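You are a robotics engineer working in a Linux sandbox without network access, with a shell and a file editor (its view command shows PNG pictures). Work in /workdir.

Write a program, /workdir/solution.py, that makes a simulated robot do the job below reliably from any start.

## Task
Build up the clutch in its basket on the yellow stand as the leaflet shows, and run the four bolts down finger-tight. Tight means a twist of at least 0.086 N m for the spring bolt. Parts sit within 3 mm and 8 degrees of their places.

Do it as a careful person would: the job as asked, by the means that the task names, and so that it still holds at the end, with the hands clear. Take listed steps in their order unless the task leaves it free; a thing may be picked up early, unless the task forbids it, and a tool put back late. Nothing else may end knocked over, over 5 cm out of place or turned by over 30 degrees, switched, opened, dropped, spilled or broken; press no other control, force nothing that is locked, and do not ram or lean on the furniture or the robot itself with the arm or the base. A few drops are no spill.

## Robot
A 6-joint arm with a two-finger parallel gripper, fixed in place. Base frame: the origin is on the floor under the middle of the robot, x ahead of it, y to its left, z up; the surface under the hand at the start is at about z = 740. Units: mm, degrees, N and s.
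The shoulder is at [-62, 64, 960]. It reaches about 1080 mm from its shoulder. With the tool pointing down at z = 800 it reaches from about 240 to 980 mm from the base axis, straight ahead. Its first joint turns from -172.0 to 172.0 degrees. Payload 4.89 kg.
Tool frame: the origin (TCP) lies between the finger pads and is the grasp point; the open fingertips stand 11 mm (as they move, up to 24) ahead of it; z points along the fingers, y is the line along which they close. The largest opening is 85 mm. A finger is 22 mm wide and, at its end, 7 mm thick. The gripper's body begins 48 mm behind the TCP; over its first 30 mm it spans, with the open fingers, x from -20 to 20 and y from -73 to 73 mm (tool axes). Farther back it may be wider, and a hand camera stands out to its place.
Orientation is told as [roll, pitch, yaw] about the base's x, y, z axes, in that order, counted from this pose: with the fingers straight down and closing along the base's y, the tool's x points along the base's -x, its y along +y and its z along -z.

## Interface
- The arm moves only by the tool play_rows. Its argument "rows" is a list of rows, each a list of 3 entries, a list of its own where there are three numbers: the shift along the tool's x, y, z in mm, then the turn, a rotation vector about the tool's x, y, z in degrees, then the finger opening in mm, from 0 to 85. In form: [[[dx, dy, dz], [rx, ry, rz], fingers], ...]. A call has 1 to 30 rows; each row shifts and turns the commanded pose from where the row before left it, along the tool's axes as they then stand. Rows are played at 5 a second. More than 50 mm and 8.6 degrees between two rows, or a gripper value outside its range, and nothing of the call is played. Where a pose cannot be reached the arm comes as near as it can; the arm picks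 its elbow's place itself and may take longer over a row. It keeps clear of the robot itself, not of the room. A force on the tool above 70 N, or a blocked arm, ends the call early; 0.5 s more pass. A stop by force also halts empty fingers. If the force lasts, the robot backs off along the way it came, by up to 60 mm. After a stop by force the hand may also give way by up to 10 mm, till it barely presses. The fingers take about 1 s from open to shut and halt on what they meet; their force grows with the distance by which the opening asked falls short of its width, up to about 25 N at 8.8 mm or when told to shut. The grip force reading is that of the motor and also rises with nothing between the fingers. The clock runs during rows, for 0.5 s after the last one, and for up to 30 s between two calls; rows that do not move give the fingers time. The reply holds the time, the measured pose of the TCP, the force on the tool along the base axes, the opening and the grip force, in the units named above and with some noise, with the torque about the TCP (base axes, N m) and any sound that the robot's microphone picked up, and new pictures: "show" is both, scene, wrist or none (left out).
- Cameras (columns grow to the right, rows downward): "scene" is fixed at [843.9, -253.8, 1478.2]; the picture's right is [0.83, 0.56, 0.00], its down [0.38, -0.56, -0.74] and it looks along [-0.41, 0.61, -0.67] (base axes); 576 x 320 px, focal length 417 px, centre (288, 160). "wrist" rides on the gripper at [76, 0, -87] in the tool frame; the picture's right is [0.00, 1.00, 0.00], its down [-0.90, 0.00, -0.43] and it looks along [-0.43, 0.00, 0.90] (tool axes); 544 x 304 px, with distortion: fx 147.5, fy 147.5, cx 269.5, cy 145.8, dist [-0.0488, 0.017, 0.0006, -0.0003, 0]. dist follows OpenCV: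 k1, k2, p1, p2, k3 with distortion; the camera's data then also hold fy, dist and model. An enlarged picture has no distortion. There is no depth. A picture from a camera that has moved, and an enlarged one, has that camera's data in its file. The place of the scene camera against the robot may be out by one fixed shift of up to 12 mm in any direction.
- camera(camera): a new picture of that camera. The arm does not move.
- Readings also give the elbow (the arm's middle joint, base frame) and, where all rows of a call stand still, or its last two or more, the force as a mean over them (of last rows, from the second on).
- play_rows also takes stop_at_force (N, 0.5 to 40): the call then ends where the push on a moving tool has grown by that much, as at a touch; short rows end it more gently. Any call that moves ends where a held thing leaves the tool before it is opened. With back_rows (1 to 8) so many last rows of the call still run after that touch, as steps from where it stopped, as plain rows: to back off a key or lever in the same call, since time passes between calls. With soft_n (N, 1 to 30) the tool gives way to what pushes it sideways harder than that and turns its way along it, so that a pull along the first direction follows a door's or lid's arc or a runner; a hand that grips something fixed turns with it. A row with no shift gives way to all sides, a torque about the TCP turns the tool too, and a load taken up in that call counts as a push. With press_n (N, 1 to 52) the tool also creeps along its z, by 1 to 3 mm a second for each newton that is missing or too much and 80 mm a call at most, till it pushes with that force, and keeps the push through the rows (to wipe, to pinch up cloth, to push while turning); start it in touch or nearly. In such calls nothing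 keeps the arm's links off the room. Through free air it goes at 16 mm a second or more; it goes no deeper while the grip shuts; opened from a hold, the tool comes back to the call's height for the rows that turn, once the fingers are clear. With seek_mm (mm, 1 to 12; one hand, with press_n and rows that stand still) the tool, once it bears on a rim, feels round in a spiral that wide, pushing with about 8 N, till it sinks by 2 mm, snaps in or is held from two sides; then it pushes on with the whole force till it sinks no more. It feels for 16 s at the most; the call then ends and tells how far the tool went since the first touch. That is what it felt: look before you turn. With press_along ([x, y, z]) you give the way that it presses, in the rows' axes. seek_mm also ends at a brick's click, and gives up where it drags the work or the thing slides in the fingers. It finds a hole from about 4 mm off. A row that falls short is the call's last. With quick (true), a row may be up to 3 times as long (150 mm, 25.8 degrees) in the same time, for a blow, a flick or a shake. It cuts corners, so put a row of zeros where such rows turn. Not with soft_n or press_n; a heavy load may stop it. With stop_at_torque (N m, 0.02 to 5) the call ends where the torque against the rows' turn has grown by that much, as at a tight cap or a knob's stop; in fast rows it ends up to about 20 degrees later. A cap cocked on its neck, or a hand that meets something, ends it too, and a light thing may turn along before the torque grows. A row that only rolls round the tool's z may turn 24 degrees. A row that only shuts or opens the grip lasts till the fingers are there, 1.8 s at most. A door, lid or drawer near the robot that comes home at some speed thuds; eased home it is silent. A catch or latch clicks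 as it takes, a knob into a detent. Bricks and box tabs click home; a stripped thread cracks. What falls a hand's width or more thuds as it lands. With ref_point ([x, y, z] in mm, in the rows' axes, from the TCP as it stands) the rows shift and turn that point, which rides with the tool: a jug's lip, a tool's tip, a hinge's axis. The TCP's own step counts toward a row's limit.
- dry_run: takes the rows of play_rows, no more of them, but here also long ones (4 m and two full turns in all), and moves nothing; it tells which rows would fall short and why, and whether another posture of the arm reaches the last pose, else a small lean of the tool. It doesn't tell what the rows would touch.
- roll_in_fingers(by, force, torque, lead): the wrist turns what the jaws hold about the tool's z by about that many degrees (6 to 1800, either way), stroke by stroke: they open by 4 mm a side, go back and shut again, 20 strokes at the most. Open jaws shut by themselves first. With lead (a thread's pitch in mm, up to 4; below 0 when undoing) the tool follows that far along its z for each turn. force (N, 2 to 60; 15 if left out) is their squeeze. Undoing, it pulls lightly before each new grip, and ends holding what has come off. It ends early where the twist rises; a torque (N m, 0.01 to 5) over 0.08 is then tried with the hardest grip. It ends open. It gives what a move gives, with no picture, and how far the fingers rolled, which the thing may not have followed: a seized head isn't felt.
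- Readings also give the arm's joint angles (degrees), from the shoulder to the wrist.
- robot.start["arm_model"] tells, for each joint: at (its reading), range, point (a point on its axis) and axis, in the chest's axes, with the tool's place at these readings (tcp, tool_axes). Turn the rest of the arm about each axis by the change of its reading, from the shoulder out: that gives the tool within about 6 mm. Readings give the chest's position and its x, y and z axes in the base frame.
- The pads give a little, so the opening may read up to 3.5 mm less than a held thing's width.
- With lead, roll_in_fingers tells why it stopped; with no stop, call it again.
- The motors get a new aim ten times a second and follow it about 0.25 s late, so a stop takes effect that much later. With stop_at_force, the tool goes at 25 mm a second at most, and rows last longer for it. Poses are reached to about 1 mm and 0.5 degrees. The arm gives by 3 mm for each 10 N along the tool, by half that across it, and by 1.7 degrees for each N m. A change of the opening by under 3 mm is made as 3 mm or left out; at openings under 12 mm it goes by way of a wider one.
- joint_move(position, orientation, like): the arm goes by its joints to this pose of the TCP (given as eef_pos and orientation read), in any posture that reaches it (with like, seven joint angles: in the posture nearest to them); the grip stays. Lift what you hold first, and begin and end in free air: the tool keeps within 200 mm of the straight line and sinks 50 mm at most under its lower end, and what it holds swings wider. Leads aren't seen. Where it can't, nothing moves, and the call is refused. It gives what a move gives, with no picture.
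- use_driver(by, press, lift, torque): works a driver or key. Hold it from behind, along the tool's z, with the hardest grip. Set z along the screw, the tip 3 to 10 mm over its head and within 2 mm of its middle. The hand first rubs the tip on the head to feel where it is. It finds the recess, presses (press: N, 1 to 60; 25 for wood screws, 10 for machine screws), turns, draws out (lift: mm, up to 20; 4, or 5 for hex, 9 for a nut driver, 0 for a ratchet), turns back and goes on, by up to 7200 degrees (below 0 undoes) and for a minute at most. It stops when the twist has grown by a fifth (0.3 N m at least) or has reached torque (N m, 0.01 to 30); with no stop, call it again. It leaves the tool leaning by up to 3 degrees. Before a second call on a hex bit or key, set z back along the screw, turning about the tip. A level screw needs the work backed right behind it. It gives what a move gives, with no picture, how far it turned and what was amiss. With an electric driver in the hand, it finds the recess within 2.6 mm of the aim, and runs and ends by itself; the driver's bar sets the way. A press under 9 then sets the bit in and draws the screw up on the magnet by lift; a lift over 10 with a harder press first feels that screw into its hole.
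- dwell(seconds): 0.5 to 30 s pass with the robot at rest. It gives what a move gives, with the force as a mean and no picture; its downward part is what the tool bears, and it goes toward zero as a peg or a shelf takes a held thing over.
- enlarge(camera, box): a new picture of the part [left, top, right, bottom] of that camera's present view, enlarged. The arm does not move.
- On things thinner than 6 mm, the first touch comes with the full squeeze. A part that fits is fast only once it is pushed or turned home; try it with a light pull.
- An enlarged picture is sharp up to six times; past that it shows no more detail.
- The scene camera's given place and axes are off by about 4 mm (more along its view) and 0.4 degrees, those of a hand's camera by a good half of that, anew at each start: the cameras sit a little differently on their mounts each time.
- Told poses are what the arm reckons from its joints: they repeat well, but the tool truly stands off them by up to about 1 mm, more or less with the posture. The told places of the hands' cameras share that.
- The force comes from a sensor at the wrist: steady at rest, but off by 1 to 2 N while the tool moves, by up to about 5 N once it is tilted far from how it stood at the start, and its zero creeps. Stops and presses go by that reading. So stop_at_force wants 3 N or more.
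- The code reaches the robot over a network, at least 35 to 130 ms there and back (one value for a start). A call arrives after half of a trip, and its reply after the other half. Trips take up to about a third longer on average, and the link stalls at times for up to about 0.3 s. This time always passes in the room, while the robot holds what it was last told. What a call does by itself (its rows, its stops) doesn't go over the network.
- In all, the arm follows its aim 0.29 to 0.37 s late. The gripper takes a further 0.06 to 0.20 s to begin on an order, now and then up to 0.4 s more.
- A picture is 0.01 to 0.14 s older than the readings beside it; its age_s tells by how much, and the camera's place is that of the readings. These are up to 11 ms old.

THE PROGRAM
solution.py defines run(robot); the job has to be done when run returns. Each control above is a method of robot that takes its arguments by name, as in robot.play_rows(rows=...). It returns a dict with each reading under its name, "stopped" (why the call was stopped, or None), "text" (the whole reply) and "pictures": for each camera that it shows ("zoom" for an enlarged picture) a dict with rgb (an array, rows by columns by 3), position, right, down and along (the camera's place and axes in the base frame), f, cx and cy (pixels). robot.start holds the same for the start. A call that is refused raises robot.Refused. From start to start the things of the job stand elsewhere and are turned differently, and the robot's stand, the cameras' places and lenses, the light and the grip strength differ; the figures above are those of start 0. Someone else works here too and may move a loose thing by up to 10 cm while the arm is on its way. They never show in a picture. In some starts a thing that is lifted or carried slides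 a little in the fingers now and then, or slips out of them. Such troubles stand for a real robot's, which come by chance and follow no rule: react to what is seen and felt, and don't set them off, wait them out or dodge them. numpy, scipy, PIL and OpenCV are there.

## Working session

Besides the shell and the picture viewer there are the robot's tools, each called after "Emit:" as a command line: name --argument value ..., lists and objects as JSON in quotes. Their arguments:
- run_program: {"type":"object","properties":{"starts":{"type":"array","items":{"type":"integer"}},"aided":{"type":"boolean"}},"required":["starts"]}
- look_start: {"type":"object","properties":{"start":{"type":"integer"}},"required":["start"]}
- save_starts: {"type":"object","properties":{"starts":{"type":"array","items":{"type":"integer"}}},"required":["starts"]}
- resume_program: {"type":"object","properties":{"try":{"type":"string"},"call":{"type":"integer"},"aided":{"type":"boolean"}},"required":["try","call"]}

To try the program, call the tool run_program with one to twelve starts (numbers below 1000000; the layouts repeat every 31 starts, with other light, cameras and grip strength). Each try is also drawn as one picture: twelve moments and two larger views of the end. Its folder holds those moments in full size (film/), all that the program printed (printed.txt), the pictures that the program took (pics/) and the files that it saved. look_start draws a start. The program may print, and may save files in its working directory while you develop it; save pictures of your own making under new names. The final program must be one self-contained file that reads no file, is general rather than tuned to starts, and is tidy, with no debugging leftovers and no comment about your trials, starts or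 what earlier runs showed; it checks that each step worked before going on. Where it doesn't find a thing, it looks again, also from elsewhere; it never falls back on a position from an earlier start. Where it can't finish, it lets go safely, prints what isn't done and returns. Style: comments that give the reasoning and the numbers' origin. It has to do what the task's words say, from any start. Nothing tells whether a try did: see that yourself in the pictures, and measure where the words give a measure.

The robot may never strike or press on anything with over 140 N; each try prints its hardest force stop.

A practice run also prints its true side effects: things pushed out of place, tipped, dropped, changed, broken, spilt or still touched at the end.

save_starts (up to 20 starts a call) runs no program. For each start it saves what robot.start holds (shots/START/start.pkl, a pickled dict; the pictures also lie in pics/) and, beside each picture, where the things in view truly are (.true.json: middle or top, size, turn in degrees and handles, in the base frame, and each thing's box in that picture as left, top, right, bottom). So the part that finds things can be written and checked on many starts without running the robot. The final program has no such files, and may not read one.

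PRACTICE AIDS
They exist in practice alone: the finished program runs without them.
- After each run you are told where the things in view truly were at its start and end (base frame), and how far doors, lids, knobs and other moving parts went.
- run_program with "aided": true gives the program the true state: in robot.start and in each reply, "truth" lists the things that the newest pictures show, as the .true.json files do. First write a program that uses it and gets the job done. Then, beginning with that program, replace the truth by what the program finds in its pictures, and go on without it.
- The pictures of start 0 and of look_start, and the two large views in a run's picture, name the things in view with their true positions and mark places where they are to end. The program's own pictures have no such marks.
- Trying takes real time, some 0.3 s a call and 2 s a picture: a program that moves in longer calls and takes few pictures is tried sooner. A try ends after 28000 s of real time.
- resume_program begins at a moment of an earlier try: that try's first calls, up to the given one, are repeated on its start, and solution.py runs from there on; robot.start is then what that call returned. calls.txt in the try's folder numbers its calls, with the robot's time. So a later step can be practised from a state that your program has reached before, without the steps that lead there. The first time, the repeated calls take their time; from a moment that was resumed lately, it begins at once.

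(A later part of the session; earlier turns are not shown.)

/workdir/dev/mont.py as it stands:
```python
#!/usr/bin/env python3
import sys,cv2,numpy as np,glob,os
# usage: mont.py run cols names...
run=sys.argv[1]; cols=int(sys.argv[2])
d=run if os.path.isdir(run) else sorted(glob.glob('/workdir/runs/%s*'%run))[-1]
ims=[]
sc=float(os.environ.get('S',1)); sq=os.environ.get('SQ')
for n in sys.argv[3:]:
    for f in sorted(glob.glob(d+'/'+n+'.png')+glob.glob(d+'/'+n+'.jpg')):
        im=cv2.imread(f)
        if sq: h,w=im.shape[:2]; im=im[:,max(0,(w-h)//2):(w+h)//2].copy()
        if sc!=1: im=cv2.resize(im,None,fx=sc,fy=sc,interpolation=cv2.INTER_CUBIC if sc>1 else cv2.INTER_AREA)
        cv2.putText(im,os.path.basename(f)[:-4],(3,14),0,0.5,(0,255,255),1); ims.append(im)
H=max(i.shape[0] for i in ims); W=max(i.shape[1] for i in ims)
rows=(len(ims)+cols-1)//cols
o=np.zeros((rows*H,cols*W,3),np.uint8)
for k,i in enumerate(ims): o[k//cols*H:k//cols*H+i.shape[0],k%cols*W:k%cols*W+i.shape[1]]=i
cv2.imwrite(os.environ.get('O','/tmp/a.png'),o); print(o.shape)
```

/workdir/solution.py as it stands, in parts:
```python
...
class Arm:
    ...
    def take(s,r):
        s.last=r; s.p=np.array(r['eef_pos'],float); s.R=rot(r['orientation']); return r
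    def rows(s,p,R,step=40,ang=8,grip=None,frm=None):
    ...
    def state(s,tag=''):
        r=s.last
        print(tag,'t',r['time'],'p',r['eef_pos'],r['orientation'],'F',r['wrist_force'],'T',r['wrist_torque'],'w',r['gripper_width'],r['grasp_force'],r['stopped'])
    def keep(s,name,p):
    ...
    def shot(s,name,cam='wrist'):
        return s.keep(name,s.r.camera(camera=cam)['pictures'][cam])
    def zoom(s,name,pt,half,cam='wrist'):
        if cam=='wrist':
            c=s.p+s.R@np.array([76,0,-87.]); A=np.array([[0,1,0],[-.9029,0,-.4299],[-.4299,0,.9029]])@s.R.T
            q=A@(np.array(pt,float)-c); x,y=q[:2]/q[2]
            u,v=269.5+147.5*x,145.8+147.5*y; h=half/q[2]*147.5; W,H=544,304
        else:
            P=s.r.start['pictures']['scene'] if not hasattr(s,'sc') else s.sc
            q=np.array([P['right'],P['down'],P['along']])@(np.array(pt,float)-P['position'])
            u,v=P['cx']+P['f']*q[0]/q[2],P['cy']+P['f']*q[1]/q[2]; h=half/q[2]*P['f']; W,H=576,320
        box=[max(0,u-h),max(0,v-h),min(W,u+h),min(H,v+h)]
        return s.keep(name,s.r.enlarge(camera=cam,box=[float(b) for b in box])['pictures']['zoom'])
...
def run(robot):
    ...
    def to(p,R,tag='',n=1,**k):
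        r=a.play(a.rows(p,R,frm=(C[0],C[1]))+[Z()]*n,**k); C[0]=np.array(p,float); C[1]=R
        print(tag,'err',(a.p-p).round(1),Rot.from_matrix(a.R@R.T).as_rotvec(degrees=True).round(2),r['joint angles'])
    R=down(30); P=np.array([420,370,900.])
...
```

View /tmp/a.png

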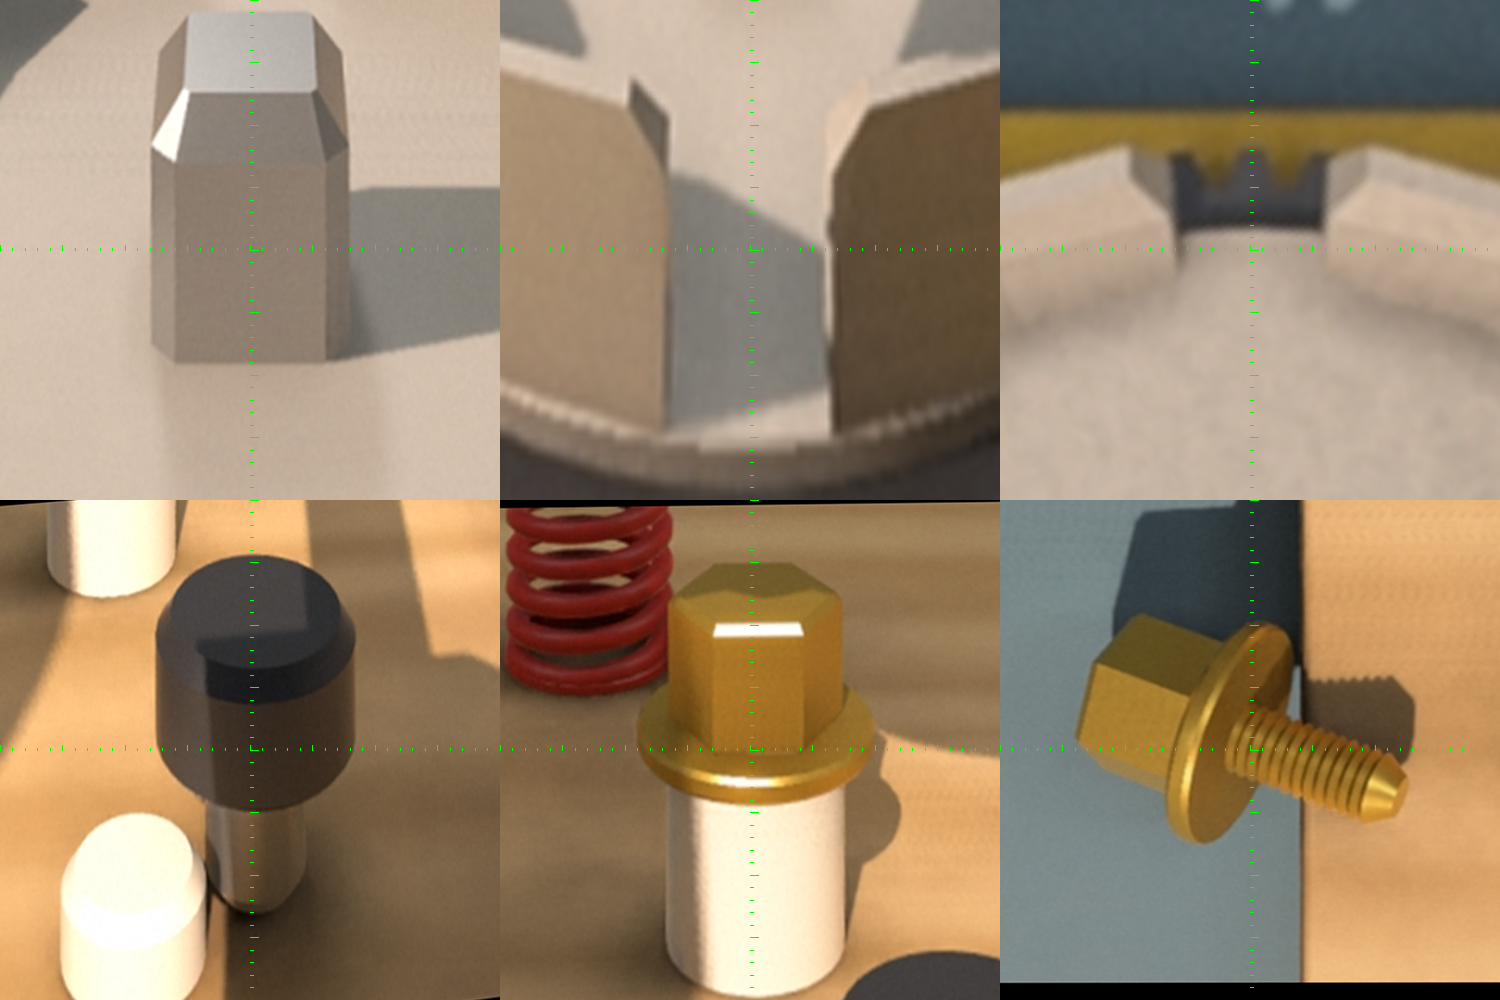

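View /tmp/b.png

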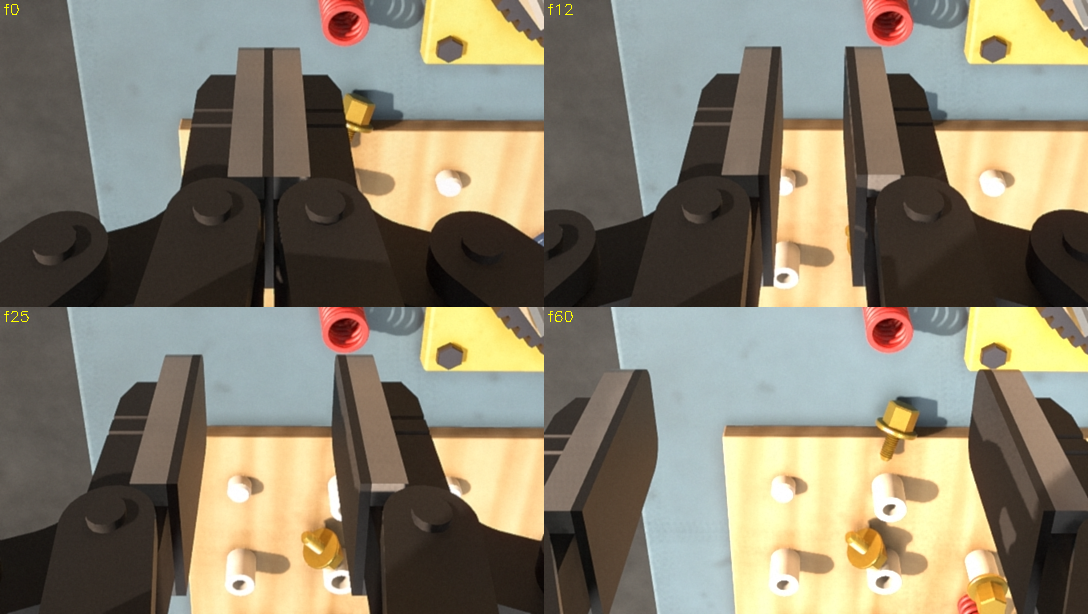

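```bash
mkdir -p /workdir/src; cd /workdir; cat > src/a_core.py <<'EOF'
import cv2
import numpy as np
from scipy.optimize import least_squares
from scipy.spatial.transform import Rotation

X, Y, Z = np.eye(3)


# ---------------------------------------------------------------- poses

def unit(v):
    return v / (np.linalg.norm(v, axis=-1, keepdims=True) + 1e-12)


def spin(vector):
    """The rotation matrix of a rotation vector in degrees."""
    return Rotation.from_rotvec(vector, degrees=True).as_matrix()


def spin_of(R):
    return Rotation.from_matrix(R).as_rotvec(degrees=True)


def pose(p=(0, 0, 0), R=np.eye(3)):
    T = np.eye(4)
    T[:3, :3], T[:3, 3] = R, p
    return T


def inverse(T):
    return pose(-T[:3, :3].T @ T[:3, 3], T[:3, :3].T)


def carry(T, points):
    return np.asarray(points, float) @ T[:3, :3].T + T[:3, 3]


def shifted(T, by):
    return pose(T[:3, 3] + by, T[:3, :3])


def level(p, yaw=0.0):
    return pose(p, spin(yaw * Z))


def heading(yaw):
    return np.array([np.cos(np.radians(yaw)), np.sin(np.radians(yaw)), 0.0])


def bearing(v):
    return float(np.degrees(np.arctan2(v[1], v[0])))


def wrap(angle, period=360.0):
    return (angle + period / 2) % period - period / 2


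def angle_between(a, b):
    return float(np.degrees(np.arctan2(np.linalg.norm(np.cross(a, b)), np.dot(a, b))))


def swing(a, b):
    """The shortest rotation that takes direction a to direction b."""
    axis = np.cross(a, b)
    return spin(unit(axis if np.linalg.norm(axis) > 1e-9 else X) * angle_between(a, b))


def tilt_of(T):
    return angle_between(T[:3, 2], Z)


def yaw_of(T):
    return bearing(swing(T[:3, 2], Z) @ T[:3, 0])


def apart(a, b):
    """Distance on the level."""
    return float(np.hypot(a[0] - b[0], a[1] - b[1]))


DOWN = np.diag([-1.0, 1.0, -1.0])      # the tool's axes at orientation [0, 0, 0]


def pointing(yaw, lean=0.0):
    """Tool axes with the camera looking along yaw; lean swings the fingertips that way."""
    return spin(yaw * Z) @ DOWN @ spin(-lean * Y)


# ---------------------------------------------------------------- the arm

FINGER_WIDTH, FINGER_THICKNESS = 22.0, 7.0


def tip_reach(opening):
    """How far the fingertips stand ahead of the TCP. They ride on 57 mm links, which
    gives the stated 11 mm when open and 24 mm when shut."""
    return 24.3 - 57.15 + np.sqrt(57.15 ** 2 - (opening / 2 - 5.2) ** 2)


class Trouble(Exception):
    """A step did not work out; whoever catches it looks again and retries."""


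class Arm:
    def __init__(self, robot):
        self.robot = robot
        self.model = robot.start["arm_model"]
        self.read(robot.start)
        self.opening = min(85.0, self.width)

    def read(self, reply):
        self.reply = reply
        R = Rotation.from_euler("xyz", reply["orientation"], degrees=True).as_matrix() @ DOWN
        self.T = pose(reply["eef_pos"], R)
        self.width = reply["gripper_width"]
        self.force = np.array(reply["wrist_force"], float)
        self.joints = np.array(reply["joint angles"], float)
        return reply

    @property
    def p(self):
        return self.T[:3, 3].copy()

    @property
    def R(self):
        return self.T[:3, :3].copy()

    def still(self, count=1):
        return [[[0, 0, 0], [0, 0, 0], float(self.opening)]] * count

    def rows(self, path):
        """Rows that lead through the poses of path, which begins at the present one."""
        steps = [inverse(a) @ b for a, b in zip(path, path[1:])]
        return [[s[:3, 3].tolist(), spin_of(s[:3, :3]).tolist(), float(self.opening)] for s in steps]

    def play(self, rows, **options):
        """Plays the rows and returns why they were cut short, or None."""
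        for i in range(0, len(rows), 30):
            reply = self.read(self.robot.play_rows(rows=rows[i:i + 30], **options))
            if reply["stopped"]:
                return reply["stopped"]
        return None

    def leg(self, a, b, step):
        """Poses from a (left out) to b, eased at both ends. The turn about the vertical
        goes the way round that the last joint's range of +-175 degrees allows."""
        def parts(T):
            lean = swing(-Z, T[:3, 2])
            azimuth = self.azimuth(T[:3, 3])
            yaw = azimuth + wrap(bearing(-(lean.T @ T[:3, 0])) - azimuth)
            return spin_of(lean), yaw
        (lean_a, yaw_a), (lean_b, yaw_b) = parts(a), parts(b)
        shift = b[:3, 3] - a[:3, 3]
        turn = np.hypot(np.linalg.norm(lean_b - lean_a), yaw_b - yaw_a)
        count = max(1, int(np.ceil(max(np.linalg.norm(shift) / step, turn / 7.6))))
        weights = np.array([0.3, 0.7] + [1.0] * (count - 2) + [0.7, 0.3] if count > 1 else [1.0])
        return [pose(a[:3, 3] + t * shift,
                     spin(lean_a + t * (lean_b - lean_a)) @ pointing(yaw_a + t * (yaw_b - yaw_a)))
                for t in np.cumsum(weights) / weights.sum()]

    def azimuth(self, p):
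        """The first joint's angle for a tool at p: the wrist stands about 115 mm to the side."""
        v = np.asarray(p, float) - self.model["point"][0]
        return bearing(v) - np.degrees(np.arcsin(min(1.0, 115.0 / np.hypot(v[0], v[1]))))

    def move(self, *goals, step=35.0):
        """Moves through free air; the still row at the end lets the arm come to rest."""
        path = [self.T]
        for goal in goals:
            path += self.leg(path[-1], goal, step)
        why = self.play(self.rows(path) + self.still())
        if why:
            raise Trouble("a move was cut short: " + why)

    def settle(self, goal, within=0.3):
        """Takes out the arm's own error of up to 1 mm. The joints ignore steps much under
        a millimetre, so each correction goes by way of a point 2 mm back."""
        for attempt in range(6):
            off = np.linalg.norm((goal[:3, 3] - self.p) * [1, 1, 0.6])
            if off < within + 0.04 * attempt and np.linalg.norm(spin_of(self.R.T @ goal[:3, :3])) < 0.45:
                return
            self.play(self.rows([self.T, shifted(goal, 2 * Z), goal]) + self.still())

    def feel(self, by, force=4.0, step=4.0):
        """Moves by that vector unless it touches something; tells whether it did."""
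        count = max(1, int(np.ceil(np.linalg.norm(by) / step)))
        path = [shifted(self.T, np.asarray(by) * i / count) for i in range(count + 1)]
        return bool(self.play(self.rows(path) + self.still(), stop_at_force=force))

    def fingers(self, opening):
        self.opening = float(np.clip(opening, 0, 85))
        self.play(self.still())
        return self.width


# ---------------------------------------------------------------- cameras

CAMERA_AT = np.array([76.0, 0.0, -87.0])      # the hand camera in the tool frame
CAMERA_AXES = np.array([[0, 1, 0], [-0.9029, 0, -0.4299], [-0.4299, 0, 0.9029]])


class View:
    """An undistorted picture. mount = [shift, turn] in the camera's own axes mends its told pose."""

    def __init__(self, picture, mount=np.zeros(6), hand=None, opening=85.0):
        self.rgb = picture["rgb"]
        self.smooth = cv2.GaussianBlur(self.rgb.astype(np.float32), (0, 0), 0.8)
        self.f, self.centre = picture["f"], np.array([picture["cx"], picture["cy"]])
        u, _, vt = np.linalg.svd([picture["right"], picture["down"], picture["along"]])
        self.told = np.array(picture["position"], float), u @ vt
        self.hand, self.opening = hand, opening
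        self.mend(mount)

    def mend(self, mount):
        self.eye = self.told[0] + self.told[1].T @ mount[:3]
        self.axes = spin(mount[3:]) @ self.told[1]

    def depth(self, points):
        return (np.asarray(points, float) - self.eye) @ self.axes[2]

    def project(self, points):
        q = (np.asarray(points, float) - self.eye) @ self.axes.T
        return q[..., :2] / np.maximum(q[..., 2:], 1.0) * self.f + self.centre

    def ray(self, pixels):
        q = (np.asarray(pixels, float) - self.centre) / self.f
        return unit(np.concatenate([q, np.ones(q.shape[:-1] + (1,))], -1) @ self.axes)

    def at_height(self, pixels, z):
        d = self.ray(pixels)
        return self.eye + d * (z - self.eye[2]) / d[..., 2:]

    def sees(self, points, margin=3):
        """Which points lie in the picture and not behind a finger or the gripper's body."""
        uv = self.project(points)
        height, width = self.rgb.shape[:2]
        seen = ((uv >= margin) & (uv < [width - 1 - margin, height - 1 - margin])).all(-1)
        if self.hand is not None:
            back = inverse(self.hand)
            eye = carry(back, self.eye)
            ray = carry(back, points) - eye
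            ray[np.abs(ray) < 1e-9] = 1e-9
            for low, high in hand_boxes(self.opening):
                a, b = (low - 0.3 - eye) / ray, (high + 0.3 - eye) / ray
                enter, leave = np.minimum(a, b).max(-1), np.maximum(a, b).min(-1)
                seen &= ~((enter < leave) & (enter > 0) & (enter < 1))
        return seen

    def sample(self, image, pixels):
        pixels = np.asarray(pixels, np.float32)
        return cv2.remap(image, pixels[..., 0], pixels[..., 1], cv2.INTER_LINEAR,
                         borderMode=cv2.BORDER_REPLICATE)


def hand_boxes(opening):
    """Pads, finger backs, links and body as boxes (low, high) in the tool frame."""
    gap, tip = opening / 2, tip_reach(opening)
    boxes = [([-38, -38, -100], [38, 38, -48])]
    for side in (1, -1):
        for half, inner, outer, rear, front in ((11, gap, gap + 7, tip - 38, tip),
                                                (8, gap + 7, gap + 18, tip - 38, tip - 16),
                                                (20, min(gap, 10), gap + 22, -60, tip - 38),
                                                (14, gap + 22, max(gap + 31, 62), -70, tip - 50)):
            y = sorted((side * inner, side * outer))
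            boxes.append(([-half, y[0], rear], [half, y[1], front]))
    return np.array(boxes, float)


class Eyes:
    def __init__(self, arm):
        self.arm = arm
        self.mount = np.zeros(6)

    def look(self, point, radius):
        """An enlarged hand-camera picture that holds a ball of that radius about point."""
        told = self.arm.robot.start["pictures"]["wrist"]
        height, width = told["rgb"].shape[:2]
        q = CAMERA_AXES @ (carry(inverse(self.arm.T), point) - CAMERA_AT) - self.mount[:3]
        middle = q[:2] / q[2] * told["f"] + [told["cx"], told["cy"]]
        half = radius * told["f"] * np.linalg.norm(q) / q[2] ** 2
        half = float(np.clip(half, height / 12, height / 2))      # six times is the most that is sharp
        middle = np.clip(middle, half, [width - half, height - half])
        reply = self.arm.robot.enlarge(camera="wrist", box=[*(middle - half).tolist(), *(middle + half).tolist()])
        return View(reply["pictures"]["zoom"], self.mount, self.arm.T, self.arm.width)


# ---------------------------------------------------------------- fitting edge models
# A model is an array of rows [point, tangent], in the part's own frame.

def arc(radius, z, count=48, centre=(0, 0), span=(0, 360)):
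    a = np.radians(span[0] + (np.arange(count) + 0.5) / count * (span[1] - span[0]))
    return np.c_[centre[0] + radius * np.cos(a), centre[1] + radius * np.sin(a), np.full(count, z),
                 -np.sin(a), np.cos(a), np.zeros(count)]


def line(a, b, count=4):
    a, b = np.array(a, float), np.array(b, float)
    t = (np.arange(count)[:, None] + 0.5) / count
    return np.c_[a + (b - a) * t, np.tile(unit(b - a), (count, 1))]


def placed(T, edges):
    return np.c_[carry(T, edges[:, :3]), edges[:, 3:] @ T[:3, :3].T]


def repeated(times, *edges, first=0.0):
    return np.vstack([placed(level((0, 0, 0), first + 360 * i / times), np.vstack(edges)) for i in range(times)])


def across(view, edges, reach):
    """For each edge point: its pixel, its normal, offsets along that and the pixels there."""
    uv = view.project(edges[:, :3])
    along = unit(view.project(edges[:, :3] + 0.01 * edges[:, 3:]) - uv)
    normal = np.c_[-along[:, 1], along[:, 0]]
    offsets = np.arange(-np.ceil(reach) - 1, np.ceil(reach) + 1.01, 0.5)
    return uv, normal, offsets, [uv[:, None] + offsets[:, None] * normal[:, None] + side * along[:, None]
                                 for side in (-1.5, 0, 1.5)]


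def find_edges(view, edges, reach):
    """The likeliest colour step within reach (pixels) of each edge point: pixel, normal, found."""
    uv, normal, offsets, tracks = across(view, edges, reach)
    colour = sum(view.sample(view.smooth, track) for track in tracks) / 3
    step = np.linalg.norm(colour[:, 2:] - colour[:, :-2], axis=2)
    offsets = offsets[1:-1]
    inner = step[:, 1:-1]
    peak = (inner >= step[:, :-2]) & (inner > step[:, 2:]) & (inner > 3.0)      # 3 levels: above the grain
    merit = np.where(peak, np.sqrt(inner) * np.exp(-0.5 * (offsets[1:-1] / (0.6 * reach)) ** 2), 0)
    i, k = np.arange(len(uv)), merit.argmax(1) + 1
    bend = step[i, k - 1] - 2 * step[i, k] + step[i, k + 1] - 1e-9
    found = offsets[k] + np.clip(0.25 * (step[i, k - 1] - step[i, k + 1]) / bend, -0.5, 0.5)
    return uv + found[:, None] * normal, normal, merit.max(1) > 0


def fit(views, model, T, spread, reaches=(3.0, 1.5, 0.8, 0.5), finder=find_edges):
    """Refines pose T so that the model lies on the pictures' edges.

    spread: how far T is trusted, [mm along x, y, z, degrees about x, y, z] in its own axes.
    reaches: how far edges are sought in each round, in mm.
    Returns the pose and the share of the visible edge points that an edge bears out.
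    """
    first, weight, share = T, 1 / np.array(spread, float), 0.0
    for reach in reaches:
        matches, visible = [], 0
        for view in views:
            edges = model(view, T) if callable(model) else model
            world = placed(T, edges)
            seen = view.sees(world[:, :3])
            if seen.sum() < 4:
                continue
            pixels = max(2.0, reach * view.f / view.depth(T[:3, 3]))
            target, normal, found = finder(view, world[seen], pixels)
            matches.append((view, edges[seen][found, :3], target[found], normal[found], max(0.5, pixels / 5)))
            visible += seen.sum()
        if not matches:
            return T, 0.0
        for _ in range(6):
            drift = inverse(first) @ T
            H = np.diag(weight ** 2)
            g = -H @ np.r_[drift[:3, 3], spin_of(drift[:3, :3])]
            close = 0
            for view, points, target, normal, scale in matches:
                q = (carry(T, points) - view.eye) @ view.axes.T
                miss = ((target - q[:, :2] / q[:, 2:] * view.f - view.centre) * normal).sum(1)
                slope = np.c_[normal, -(normal * q[:, :2]).sum(1) / q[:, 2]] * view.f / q[:, 2:]
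                slope = slope @ view.axes @ T[:3, :3]
                J = np.c_[slope, np.radians(np.cross(points, slope))]
                # Cauchy weights; neighbouring points err alike, so each counts as a tenth.
                w = 0.1 / (scale ** 2 + miss ** 2)
                H, g = H + (J.T * w) @ J, g + (J.T * w) @ miss
                close += (np.abs(miss) < max(1.0, 0.3 * view.f / view.depth(T[:3, 3]))).sum()
            step = np.linalg.solve(H, g)
            T = T @ pose(step[:3], spin(step[3:]))
            share = close / visible
    return T, share
EOF
cat > src/b_parts.py <<'EOF'


# ---------------------------------------------------------------- the parts
# Sizes were measured in enlarged pictures. Each part's frame has its origin in the
# middle of its underside and z along its axis.

TABLE, BOARD = 740.0, 749.0

STAND_EDGES = repeated(4, line([74.6, -70, 12], [74.6, 70, 12], 20))
SHAFT_EDGES = repeated(4, line([5.45, -4, 46], [5.45, 4, 46], 8))
FLOOR, RIM = 26.0, 52.0            # the basket's floor and the top of its wall, over the table

WASHER_EDGES = np.vstack([arc(18.95, 2), arc(11.3, 2, 36)])

POST_CIRCLE, POST_TOP, DRUM_TOP = 26.0, 47.0, 21.0
POST_EDGES = repeated(4, arc(3.15, POST_TOP, 16, (POST_CIRCLE, 0)), arc(4.5, POST_TOP, 16, (POST_CIRCLE, 0)), first=45)
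HUB_EDGES = np.vstack([arc(52, 4, 64), arc(34.9, DRUM_TOP, 48), POST_EDGES])

FRICTION_EDGES = np.vstack([arc(42.7, 3, 64), repeated(
    8, arc(52.7, 3, 6, span=(9, 36)), line([59.3, -5, 3], [59.3, 5, 3]),
    line([54, 5.77, 3], [58.5, 5.77, 3], 3), line([54, -5.77, 3], [58.5, -5.77, 3], 3))])

STEEL_EDGES = np.vstack([arc(52.3, 2, 64), repeated(
    8, arc(39.65, 2, 6, span=(9, 36)), line([42.7, -3, 2], [42.7, 3, 2]),
    line([40, 4.05, 2], [42.2, 4.05, 2], 3), line([40, -4.05, 2], [42.2, -4.05, 2], 3))])

PLATE_EDGES = np.vstack([arc(52, 8, 64), repeated(4, arc(6.3, 8, 16, (POST_CIRCLE, 0)), first=45),
                         arc(10.2, 22, 24), arc(5.4, 22, 16)])
EOF
cat > dev/e4.py <<'EOF'

import pickle
def truth(robot,name,near=None,cam='scene'):
    t=robot.camera(camera=cam)['truth']
    t=t['things'] if isinstance(t,dict) else t
    c=[x for x in t if x['name']==name]
    if near is not None: c.sort(key=lambda x:apart(x['centre'],near))
    return c
def show(T): return '%s yaw %.2f tilt %.2f'%(T[:3,3].round(2),yaw_of(T),tilt_of(T))
def calibrate(arm,eyes,B):
    views=[]; az=arm.azimuth(B[:3,3]); top=B[:3,3]+46*Z
    for dy,lean,h,back in ((0,0,190,0),(-100,0,150,0),(100,0,150,0),(50,22,130,110),(-40,-18,160,20)):
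        R=pointing(az+dy,lean); eye=top+h*Z-back*heading(az+dy)
        arm.move(pose(eye-R@CAMERA_AT,R))
        views+=[(eyes.look(top-25*Z,85),np.vstack([STAND_EDGES,SHAFT_EDGES]))]
    x=np.r_[np.zeros(6),B[:3,3],yaw_of(B)]
    for reach in (14,8,5,3,2,2):
        M=[]
        for v,E in views:
            v.mend(x[:6]); W=placed(level(x[6:9],x[9]),E); s=v.sees(W[:,:3]); t,n,f=find_edges(v,W[s],reach); M.append((v,E[s][f,:3],t[f],n[f]))
        def res(x):
            o=[x[:3]/3,x[3:6]/.3]
            for v,P,t,n in M: v.mend(x[:6]); o.append(((v.project(carry(level(x[6:9],x[9]),P))-t)*n).sum(1))
            return np.concatenate(o)
        r=least_squares(res,x,loss='cauchy',f_scale=max(.4,reach/6)); x=r.x
    print('cal',x.round(2),np.median(abs(r.fun)).round(2)); eyes.mount=x[:6]
    return level(x[6:9],x[9])
def run(robot):
    arm=Arm(robot); eyes=Eyes(arm); log=[]
    def keep(name,v): cv2.imwrite(name+'.png',v.rgb[:,:,::-1]); log.append((name,v)); return v
    T0=robot.start['truth']; T0=T0['things'] if isinstance(T0,dict) else T0
    def guess(t): return level([t['centre'][0],t['centre'][1],t['foot_top_z'][0]],t['yaw'])
    B=guess([t for t in T0 if t['name']=='clutch basket'][0])
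    arm.move(pose(B[:3,3]+200*Z,arm.R))
    B=calibrate(arm,eyes,B); b=B[:3,3]
    HI=880
    def hi(T): return pose([T[0,3],T[1,3],HI],T[:3,:3])
    def inspect(name,t,E,r,yaw):
        G=guess(t); R=pointing(yaw); eye=G[:3,3]*[1,1,0]+(HI+87)*Z
        arm.move(hi(arm.T),pose(eye-R@CAMERA_AT,R)); v=keep(name+'_see',eyes.look(G[:3,3],r))
        T,s=fit([v],E,G,[3,3,.5,.5,.5,3]); print(name,'seen',show(T),round(s,2),t['centre'],t['yaw']); return T
    def near_yaw(yaw,period,p): az=arm.azimuth(p); return az+wrap(yaw-az,period)
    def grab(name,T,G,opening,shut,E,r):
        arm.opening=opening; arm.move(hi(G),shifted(G,14*Z)); arm.settle(shifted(G,14*Z))
        print('  touch',arm.feel(G[:3,3]-arm.p),(arm.p-G[:3,3]).round(1)); H=inverse(arm.T)@T
        arm.fingers(shut); print('  width',arm.width,arm.reply['grasp_force'],arm.force,arm.reply['stopped'])
        arm.move(shifted(arm.T,20*Z),step=8); arm.move(hi(arm.T)); print('  lifted',arm.width,arm.reply['grasp_force'],arm.force)
        v=keep(name+'_held',eyes.look((arm.T@H)[:3,3],r))
        N,s=fit([v],E,arm.T@H,[1,1,1,2,2,2]); print('  in hand moved',show(inverse(arm.T@H)@N),round(s,2)); return inverse(arm.T)@N
    def put(name,H,goal,hover,opening,E,r,extra=0):
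        G=goal@inverse(H); arm.move(hi(G),shifted(G,hover*Z),step=25); arm.settle(shifted(G,hover*Z))
        v=keep(name+'_over',eyes.look((arm.T@H)[:3,3],r))
        N,s=fit([v],E,arm.T@H,[1,1,1,2,2,2]); print('  over moved',show(inverse(arm.T@H)@N),round(s,2))
        t=arm.feel(G[:3,3]-arm.p-extra*Z); print('  touch',t,(arm.p-G[:3,3]).round(1),arm.force)
        arm.fingers(opening); print('  open',arm.width,arm.reply['stopped'],arm.reply['text'].split('\n')[-1][:100]); arm.move(hi(arm.T))
        R=arm.R; arm.opening=85; arm.move(pose(b*[1,1,0]+(HI+70)*Z-R@CAMERA_AT,R)); keep(name+'_done',eyes.look(b+40*Z,66))
        for t in truth(robot,name.split('#')[0],b,'wrist')[:3]: print('  truth',t['centre'],t['yaw'],t['tilt'],t['foot_top_z'])
    # washer
    t=truth(robot,'thrust washer')[0]; yaw=arm.azimuth(t['centre']); T=inspect('thrust washer',t,WASHER_EDGES,28,yaw)
    G=pose(T[:3,3]+(tip_reach(38)-2.5)*Z,pointing(yaw)); H=grab('thrust washer',T,G,48,0,WASHER_EDGES,28)
    put('thrust washer',H,level(b+(FLOOR+2.5)*Z,yaw_of(T)),28,46,WASHER_EDGES,28,2)
    t=truth(robot,'clutch hub')[0]; yaw=near_yaw(t['yaw']+45,90,t['centre']); T=inspect('clutch hub',t,HUB_EDGES,60,yaw)
    yaw=near_yaw(yaw_of(T)+45,90,t['centre'])
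    G=pose(T[:3,3]+(POST_TOP-16+tip_reach(63))*Z,pointing(yaw)); H=grab('clutch hub',T,G,73,0,HUB_EDGES,60)
    goal=level(b+(FLOOR+2)*Z,yaw_of(T)+near_yaw(yaw_of(B)+45,90,b)-yaw)
    put('clutch hub',H,goal,22,72,HUB_EDGES,60,2)
    HT,s=fit([log[-1][1]],HUB_EDGES,goal,[1,1,1,.5,.5,3]); print('hub in',show(HT),s)
    for k,(name,E,mode) in enumerate((('friction plate',FRICTION_EDGES,'pinch'),('steel plate',STEEL_EDGES,'pinch'),('friction plate',FRICTION_EDGES,'in'),('steel plate',STEEL_EDGES,'in'),('friction plate',FRICTION_EDGES,'pinch'))):
        t=truth(robot,name,b); t=[x for x in t if apart(x['centre'],b)>50][0]; nm=name+'#%d'%k; print(mode)
        fr=name[0]=='f'; ri,ro=(42.7,59.3) if fr else (39.65,52.3); yi=np.sqrt(ri**2-121)
        T=inspect(nm,t,E,66,arm.azimuth(t['centre']))
        if mode=='pinch':
            yaw=near_yaw(yaw_of(T),180,t['centre']); w=ro-yi; side=1
            G=pose(T[:3,3]+side*(yi+ro)/2*heading(yaw+90)+(tip_reach(w)-2)*Z,pointing(yaw)); H=grab(nm,T,G,w+10,0,E,66); op=w+6
            z=RIM+2.7 if not fr else FLOOR+2+DRUM_TOP+2.7
        else:
            yaw=near_yaw(yaw_of(T),180,t['centre']); w=2*(yi-7)
            G=pose(T[:3,3]+(tip_reach(w)-2)*Z,pointing(yaw)); H=grab(nm,T,G,w-10,min(85,w+10),E,66); op=w-6
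            z=FLOOR+2+DRUM_TOP+2.7
        ref=B if fr else HT
        goal=level([ref[0,3],ref[1,3],b[2]+z],yaw_of(T)+near_yaw(yaw_of(ref),90,b)-yaw)
        put(nm,H,goal,8,op,E,66)
    pickle.dump([(n,v.__dict__) for n,v in log],open('log.pkl','wb'))
EOF
cat src/a_core.py src/b_parts.py dev/e4.py > solution.py
```

```text
(no output)
```

Emit:
run_program --starts '[1]' --aided true

```text
start 1: the program ran to its end; ended at 266 s after 177 calls; force stops 0; side effects: none; picture: runs/007_start1/film.png
truly, at the start (base frame, mm): clutch basket middle [414.0, 518.0, 766.0], turned -9.0 degrees; thrust washer middle [143.0, 426.0, 758.0], turned 2.0 degrees; clutch hub middle [220.0, 353.0, 772.0], turned 2.0 degrees; friction plate middle [70.0, 349.0, 758.0], turned 2.0 degrees; steel plate middle [757.0, 365.0, 758.0], turned 0.0 degrees; friction plate middle [65.0, 498.0, 758.0], turned 2.0 degrees; steel plate middle [757.0, 515.0, 758.0], turned 0.0 degrees; friction plate middle [215.0, 503.0, 758.0], turned 2.0 degrees; pressure plate middle [607.0, 515.0, 760.0], turned 0.0 degrees; lifter pin middle [601.0, 281.0, 751.0], turned 7.0 degrees; clutch spring middle [854.0, 428.0, 748.0], turned 94.0 degrees; clutch spring middle [443.0, 319.0, 752.0], turned 24.0 degrees; clutch spring middle [400.0, 329.0, 752.0], turned 94.0 degrees; clutch spring middle [597.0, 400.0, 761.0], turned 36.0 degrees; spring bolt middle [678.0, 482.0, 759.0], turned 134.0 degrees; spring bolt middle [629.0, 352.0, 759.0], turned -35.0 degrees
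truly, at the end (base frame, mm): clutch basket middle [414.0, 518.0, 766.0], turned -9.0 degrees; clutch hub middle [414.0, 518.0, 791.0], turned -10.0 degrees; friction plate middle [414.0, 518.0, 781.0], turned 81.0 degrees; steel plate middle [757.0, 365.0, 758.0], turned 0.0 degrees; friction plate middle [415.0, 518.0, 778.0], turned 81.0 degrees; steel plate middle [414.0, 518.0, 776.0], turned 80.0 degrees; friction plate middle [415.0, 518.0, 773.0], turned 81.0 degrees; pressure plate middle [607.0, 515.0, 760.0], turned 0.0 degrees; lifter pin middle [601.0, 281.0, 751.0], turned 7.0 degrees; clutch spring middle [854.0, 428.0, 748.0], turned 94.0 degrees; clutch spring middle [443.0, 319.0, 752.0], turned 24.0 degrees; clutch spring middle [400.0, 329.0, 752.0], turned 94.0 degrees; clutch spring middle [597.0, 400.0, 761.0], turned 36.0 degrees; spring bolt middle [678.0, 482.0, 759.0], turned 134.0 degrees; spring bolt middle [629.0, 352.0, 759.0], turned -35.0 degrees; spring bolt middle [548.0, 340.0, 759.0], turned -153.0 degrees
, 0.0], [0.0, 0.0, 1.0]]
  truth [414.0, 519.0, 773.0] 81.0 0 [772.0, 775.0]
  truth [65.0, 498.0, 758.0] 2.0 0 [757.0, 760.0]
  truth [70.0, 349.0, 758.0] 2.0 0 [757.0, 760.0]
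pinch
steel plate#1 seen [757.95 514.11 757.55] yaw 0.11 tilt 0.16 0.99 [757.0, 515.0, 758.0] 0.0
  touch False [ 0.3 -0.2  1.1]
  width 13.3 30.5 [-0.2  0.   0.1] None
  lifted 13.3 30.5 [-0.2 -0.3 -1.4]
  in hand moved [0.89 0.04 0.88] yaw 0.36 tilt 0.66 0.74
  over moved [-0.79 -0.31  0.76] yaw 0.05 tilt 1.40 0.99
  touch False [-0.4  0.5  0.6] [-0.5 -0.2 -0.3]
  open 20.4 None chest axes: [[1.0, 0.0, 0.0], [0.0, 1.0, 0.0], [0.0, 0.0, 1.0]]
  truth [413.0, 518.0, 776.0] 80.0 0 [775.0, 777.0]
  truth [757.0, 365.0, 758.0] 0.0 0 [757.0, 759.0]
in
friction plate#2 seen [ 66.17 498.42 756.52] yaw 2.01 tilt 0.03 0.99 [65.0, 498.0, 758.0] 2.0
  touch False [ 0.2  0.3 -0.7]
  width 79.9 0.1 [-0.7 -0.1  0. ] None
  lifted 79.9 0.1 [-0.3  0.3 -0.8]
  in hand moved [0.45 0.17 0.35] yaw -0.25 tilt 0.72 0.77
  over moved [-0.9  -0.6   0.58] yaw 0.31 tilt 0.70 0.91
  touch False [-0.6  0.2 -0. ] [ 0.   0.  -0.3]
  open 63.3 None chest axes: [[1.0, 0.0, 0.0001], [0.0, 1.0, 0.0001], [-0.0001, -0.0001, 1.0]]
  truth [415.0, 518.0, 778.0] 81.0 0 [777.0, 780.0]
  truth [415.0, 518.0, 773.0] 81.0 0 [772.0, 775.0]
  truth [70.0, 349.0, 758.0] 2.0 0 [757.0, 760.0]
in
steel plate#3 seen [758.07 363.85 757.87] yaw 0.13 tilt 0.04 1.0 [757.0, 365.0, 758.0] 0.0
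  touch True [ 0.6 -0.1  3.6]
  width 72.5 0.0 [-0.5  0.   0.1] None
  lifted 72.5 0.1 [-0.3 -0.2 -0.5]
  in hand moved [-0.39  0.1  -0.  ] yaw -0.26 tilt 0.62 0.2
  over moved [-0.16  0.14  0.19] yaw -0.79 tilt 0.39 0.43
  touch False [-0.3  0.2  0.5] [-0.5 -0.2 -0.3]
  open 56.2 None chest axes: [[1.0, 0.0, 0.0], [0.0, 1.0, 0.0], [0.0, 0.0, 1.0]]
  truth [414.0, 518.0, 776.0] 80.0 0 [775.0, 777.0]
  truth [757.0, 365.0, 758.0] 0.0 0 [757.0, 759.0]
pinch
friction plate#4 seen [ 70.86 348.25 756.61] yaw 1.98 tilt 0.03 0.99 [70.0, 349.0, 758.0] 2.0
  touch False [-0.1 -0.7  0.2]
  width 17.0 30.8 [-0.6 -0.5  0.1] None
  lifted 17.0 30.4 [-0.3 -0.2 -0.6]
  in hand moved [ 0.34 -1.08  0.82] yaw 0.58 tilt 0.13 0.85
  over moved [-0.58 -0.46 -0.47] yaw -0.05 tilt 0.24 0.91
  touch False [-1.1  0.3 -0.2] [-0.2 -0.2 -0.5]
  open 24.1 None chest axes: [[1.0, 0.0, 0.0], [0.0, 1.0, 0.0], [0.0, 0.0, 1.0]]
  truth [415.0, 518.0, 778.0] 81.0 0 [777.0, 780.0]
  truth [415.0, 518.0, 773.0] 81.0 0 [772.0, 775.0]
  truth [414.0, 518.0, 781.0] 81.0 0 [780.0, 783.0]
```

```bash
cd /workdir; cat runs/007*/printed.txt | cut -c1-150 | head -60
```

```text
cal [-1.2000e+00 -2.6900e+00 -3.8300e+00  6.0000e-02 -3.2000e-01  1.1000e-01
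  4.1478e+02  5.1772e+02  7.3999e+02 -9.0100e+00] 0.13
thrust washer seen [143.59 425.74 756.76] yaw 2.00 tilt 0.01 1.0 [143.0, 426.0, 758.0] 2.0
  touch False [-0.1  0.2 -0.4]
  width 37.7 31.0 [-0.1 -0.6 -0.1] None
  lifted 37.7 30.5 [-0.1  0.2 -0.7]
  in hand moved [ 0.3  -0.06 -0.07] yaw 0.00 tilt 0.62 0.85
  over moved [-0.12  0.04 -0.2 ] yaw 0.00 tilt 0.28 0.88
  touch True [-0.9 -0.   0.9] [ 0.3 -0.1  0.9]
  open 46.2 None chest axes: [[1.0, 0.0, 0.0], [0.0, 1.0, 0.0], [0.0, 0.0, 1.0]]
  truth [413.0, 518.0, 767.0] 3.0 0 [766.0, 768.0]
clutch hub seen [220.76 353.11 749.2 ] yaw 2.09 tilt 0.08 0.89 [220.0, 353.0, 772.0] 2.0
  touch False [0.  0.2 0.1]
  width 63.3 30.6 [ 0.3  0.4 -0.3] None
  lifted 63.3 30.3 [-0.2 -0.1 -2.8]
  in hand moved [ 0.36 -0.51 -0.19] yaw -0.06 tilt 0.16 0.75
  over moved [-0.36  0.03 -0.15] yaw 0.11 tilt 0.32 0.77
  touch True [-0.4  0.1  0. ] [ 0.  -0.4 -1.6]
  open 72.9 None chest axes: [[1.0, 0.0, 0.0], [0.0, 1.0, 0.0], [0.0, 0.0, 1.0]]
  truth [414.0, 518.0, 791.0] -10.0 0 [768.0, 815.0]
hub in [414.62 517.93 768.36] yaw -9.40 tilt 0.11 0.8
pinch
friction plate#0 seen [216.32 503.01 756.72] yaw 1.98 tilt 0.05 0.99 [215.0, 503.0, 758.0] 2.0
  touch False [ 0.7 -0.2 -0.2]
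  width 17.0 30.7 [-0.6  0.1  0. ] None
  lifted 17.0 31.0 [ 0.  -0.1 -1.1]
  in hand moved [ 1.47 -0.55 -0.01] yaw 1.76 tilt 1.46 0.65
  over moved [-0.   -0.62  0.48] yaw 0.37 tilt 1.48 0.9
  touch False [-1.1 -0.1  0.5] [-2.6 -0.5  0.7]
  open 24.1 None chest axes: [[1.0, 0.0, 0.0], [0.0, 1.0, 0.0], [0.0, 0.0, 1.0]]
  truth [414.0, 519.0, 773.0] 81.0 0 [772.0, 775.0]
  truth [65.0, 498.0, 758.0] 2.0 0 [757.0, 760.0]
  truth [70.0, 349.0, 758.0] 2.0 0 [757.0, 760.0]
pinch
steel plate#1 seen [757.95 514.11 757.55] yaw 0.11 tilt 0.16 0.99 [757.0, 515.0, 758.0] 0.0
  touch False [ 0.3 -0.2  1.1]
  width 13.3 30.5 [-0.2  0.   0.1] None
  lifted 13.3 30.5 [-0.2 -0.3 -1.4]
  in hand moved [0.89 0.04 0.88] yaw 0.36 tilt 0.66 0.74
  over moved [-0.79 -0.31  0.76] yaw 0.05 tilt 1.40 0.99
  touch False [-0.4  0.5  0.6] [-0.5 -0.2 -0.3]
  open 20.4 None chest axes: [[1.0, 0.0, 0.0], [0.0, 1.0, 0.0], [0.0, 0.0, 1.0]]
  truth [413.0, 518.0, 776.0] 80.0 0 [775.0, 777.0]
  truth [757.0, 365.0, 758.0] 0.0 0 [757.0, 759.0]
in
friction plate#2 seen [ 66.17 498.42 756.52] yaw 2.01 tilt 0.03 0.99 [65.0, 498.0, 758.0] 2.0
  touch False [ 0.2  0.3 -0.7]
  width 79.9 0.1 [-0.7 -0.1  0. ] None
  lifted 79.9 0.1 [-0.3  0.3 -0.8]
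  in hand moved [0.45 0.17 0.35] yaw -0.25 tilt 0.72 0.77
  over moved [-0.9  -0.6   0.58] yaw 0.31 tilt 0.70 0.91
  touch False [-0.6  0.2 -0. ] [ 0.   0.  -0.3]
  open 63.3 None chest axes: [[1.0, 0.0, 0.0001], [0.0, 1.0, 0.0001], [-0.0001, -0.0001, 1.0]]
  truth [415.0, 518.0, 778.0] 81.0 0 [777.0, 780.0]
  truth [415.0, 518.0, 773.0] 81.0 0 [772.0, 775.0]
  truth [70.0, 349.0, 758.0] 2.0 0 [757.0, 760.0]
in
steel plate#3 seen [758.07 363.85 757.87] yaw 0.13 tilt 0.04 1.0 [757.0, 365.0, 758.0] 0.0
  touch True [ 0.6 -0.1  3.6]
  width 72.5 0.0 [-0.5  0.   0.1] None
```

```bash
cd /workdir; ls runs src dev; ls runs/007*/ | head -50; cd runs/007*; for f in *" "*.png; do cp "$f" "$(echo $f | tr -d ' #')"; done; cd /workdir; dev/mont.py 007 3 thrustwasher_held clutchhub_held clutchhub_done frictionplate0_held frictionplate0_over frictionplate0_done steelplate1_held steelplate1_over steelplate1_done frictionplate2_held steelplate3_held frictionplate4_done
```

```text
dev:
P0.pkl
e1.py
e2.py
e3.py
e4.py
geo.py
lib0.py
m1.py
m2.py
m3.py
m4.py
mont.py

runs:
002_start1
003_start0
004_start0
005_start0
006_start0
007_start1

src:
a_core.py
b_parts.py
calls.txt
clutch hub_done.png
clutch hub_held.png
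clutch hub_over.png
clutch hub_see.png
film
film.png
friction plate#0_done.png
friction plate#0_held.png
friction plate#0_over.png
friction plate#0_see.png
friction plate#2_done.png
friction plate#2_held.png
friction plate#2_over.png
friction plate#2_see.png
friction plate#4_done.png
friction plate#4_held.png
friction plate#4_over.png
friction plate#4_see.png
log.pkl
pics
printed.txt
solution.py
steel plate#1_done.png
steel plate#1_held.png
steel plate#1_over.png
steel plate#1_see.png
steel plate#3_done.png
steel plate#3_held.png
steel plate#3_over.png
steel plate#3_see.png
thrust washer_done.png
thrust washer_held.png
thrust washer_over.png
thrust washer_see.png
(1228, 1632, 3)
```

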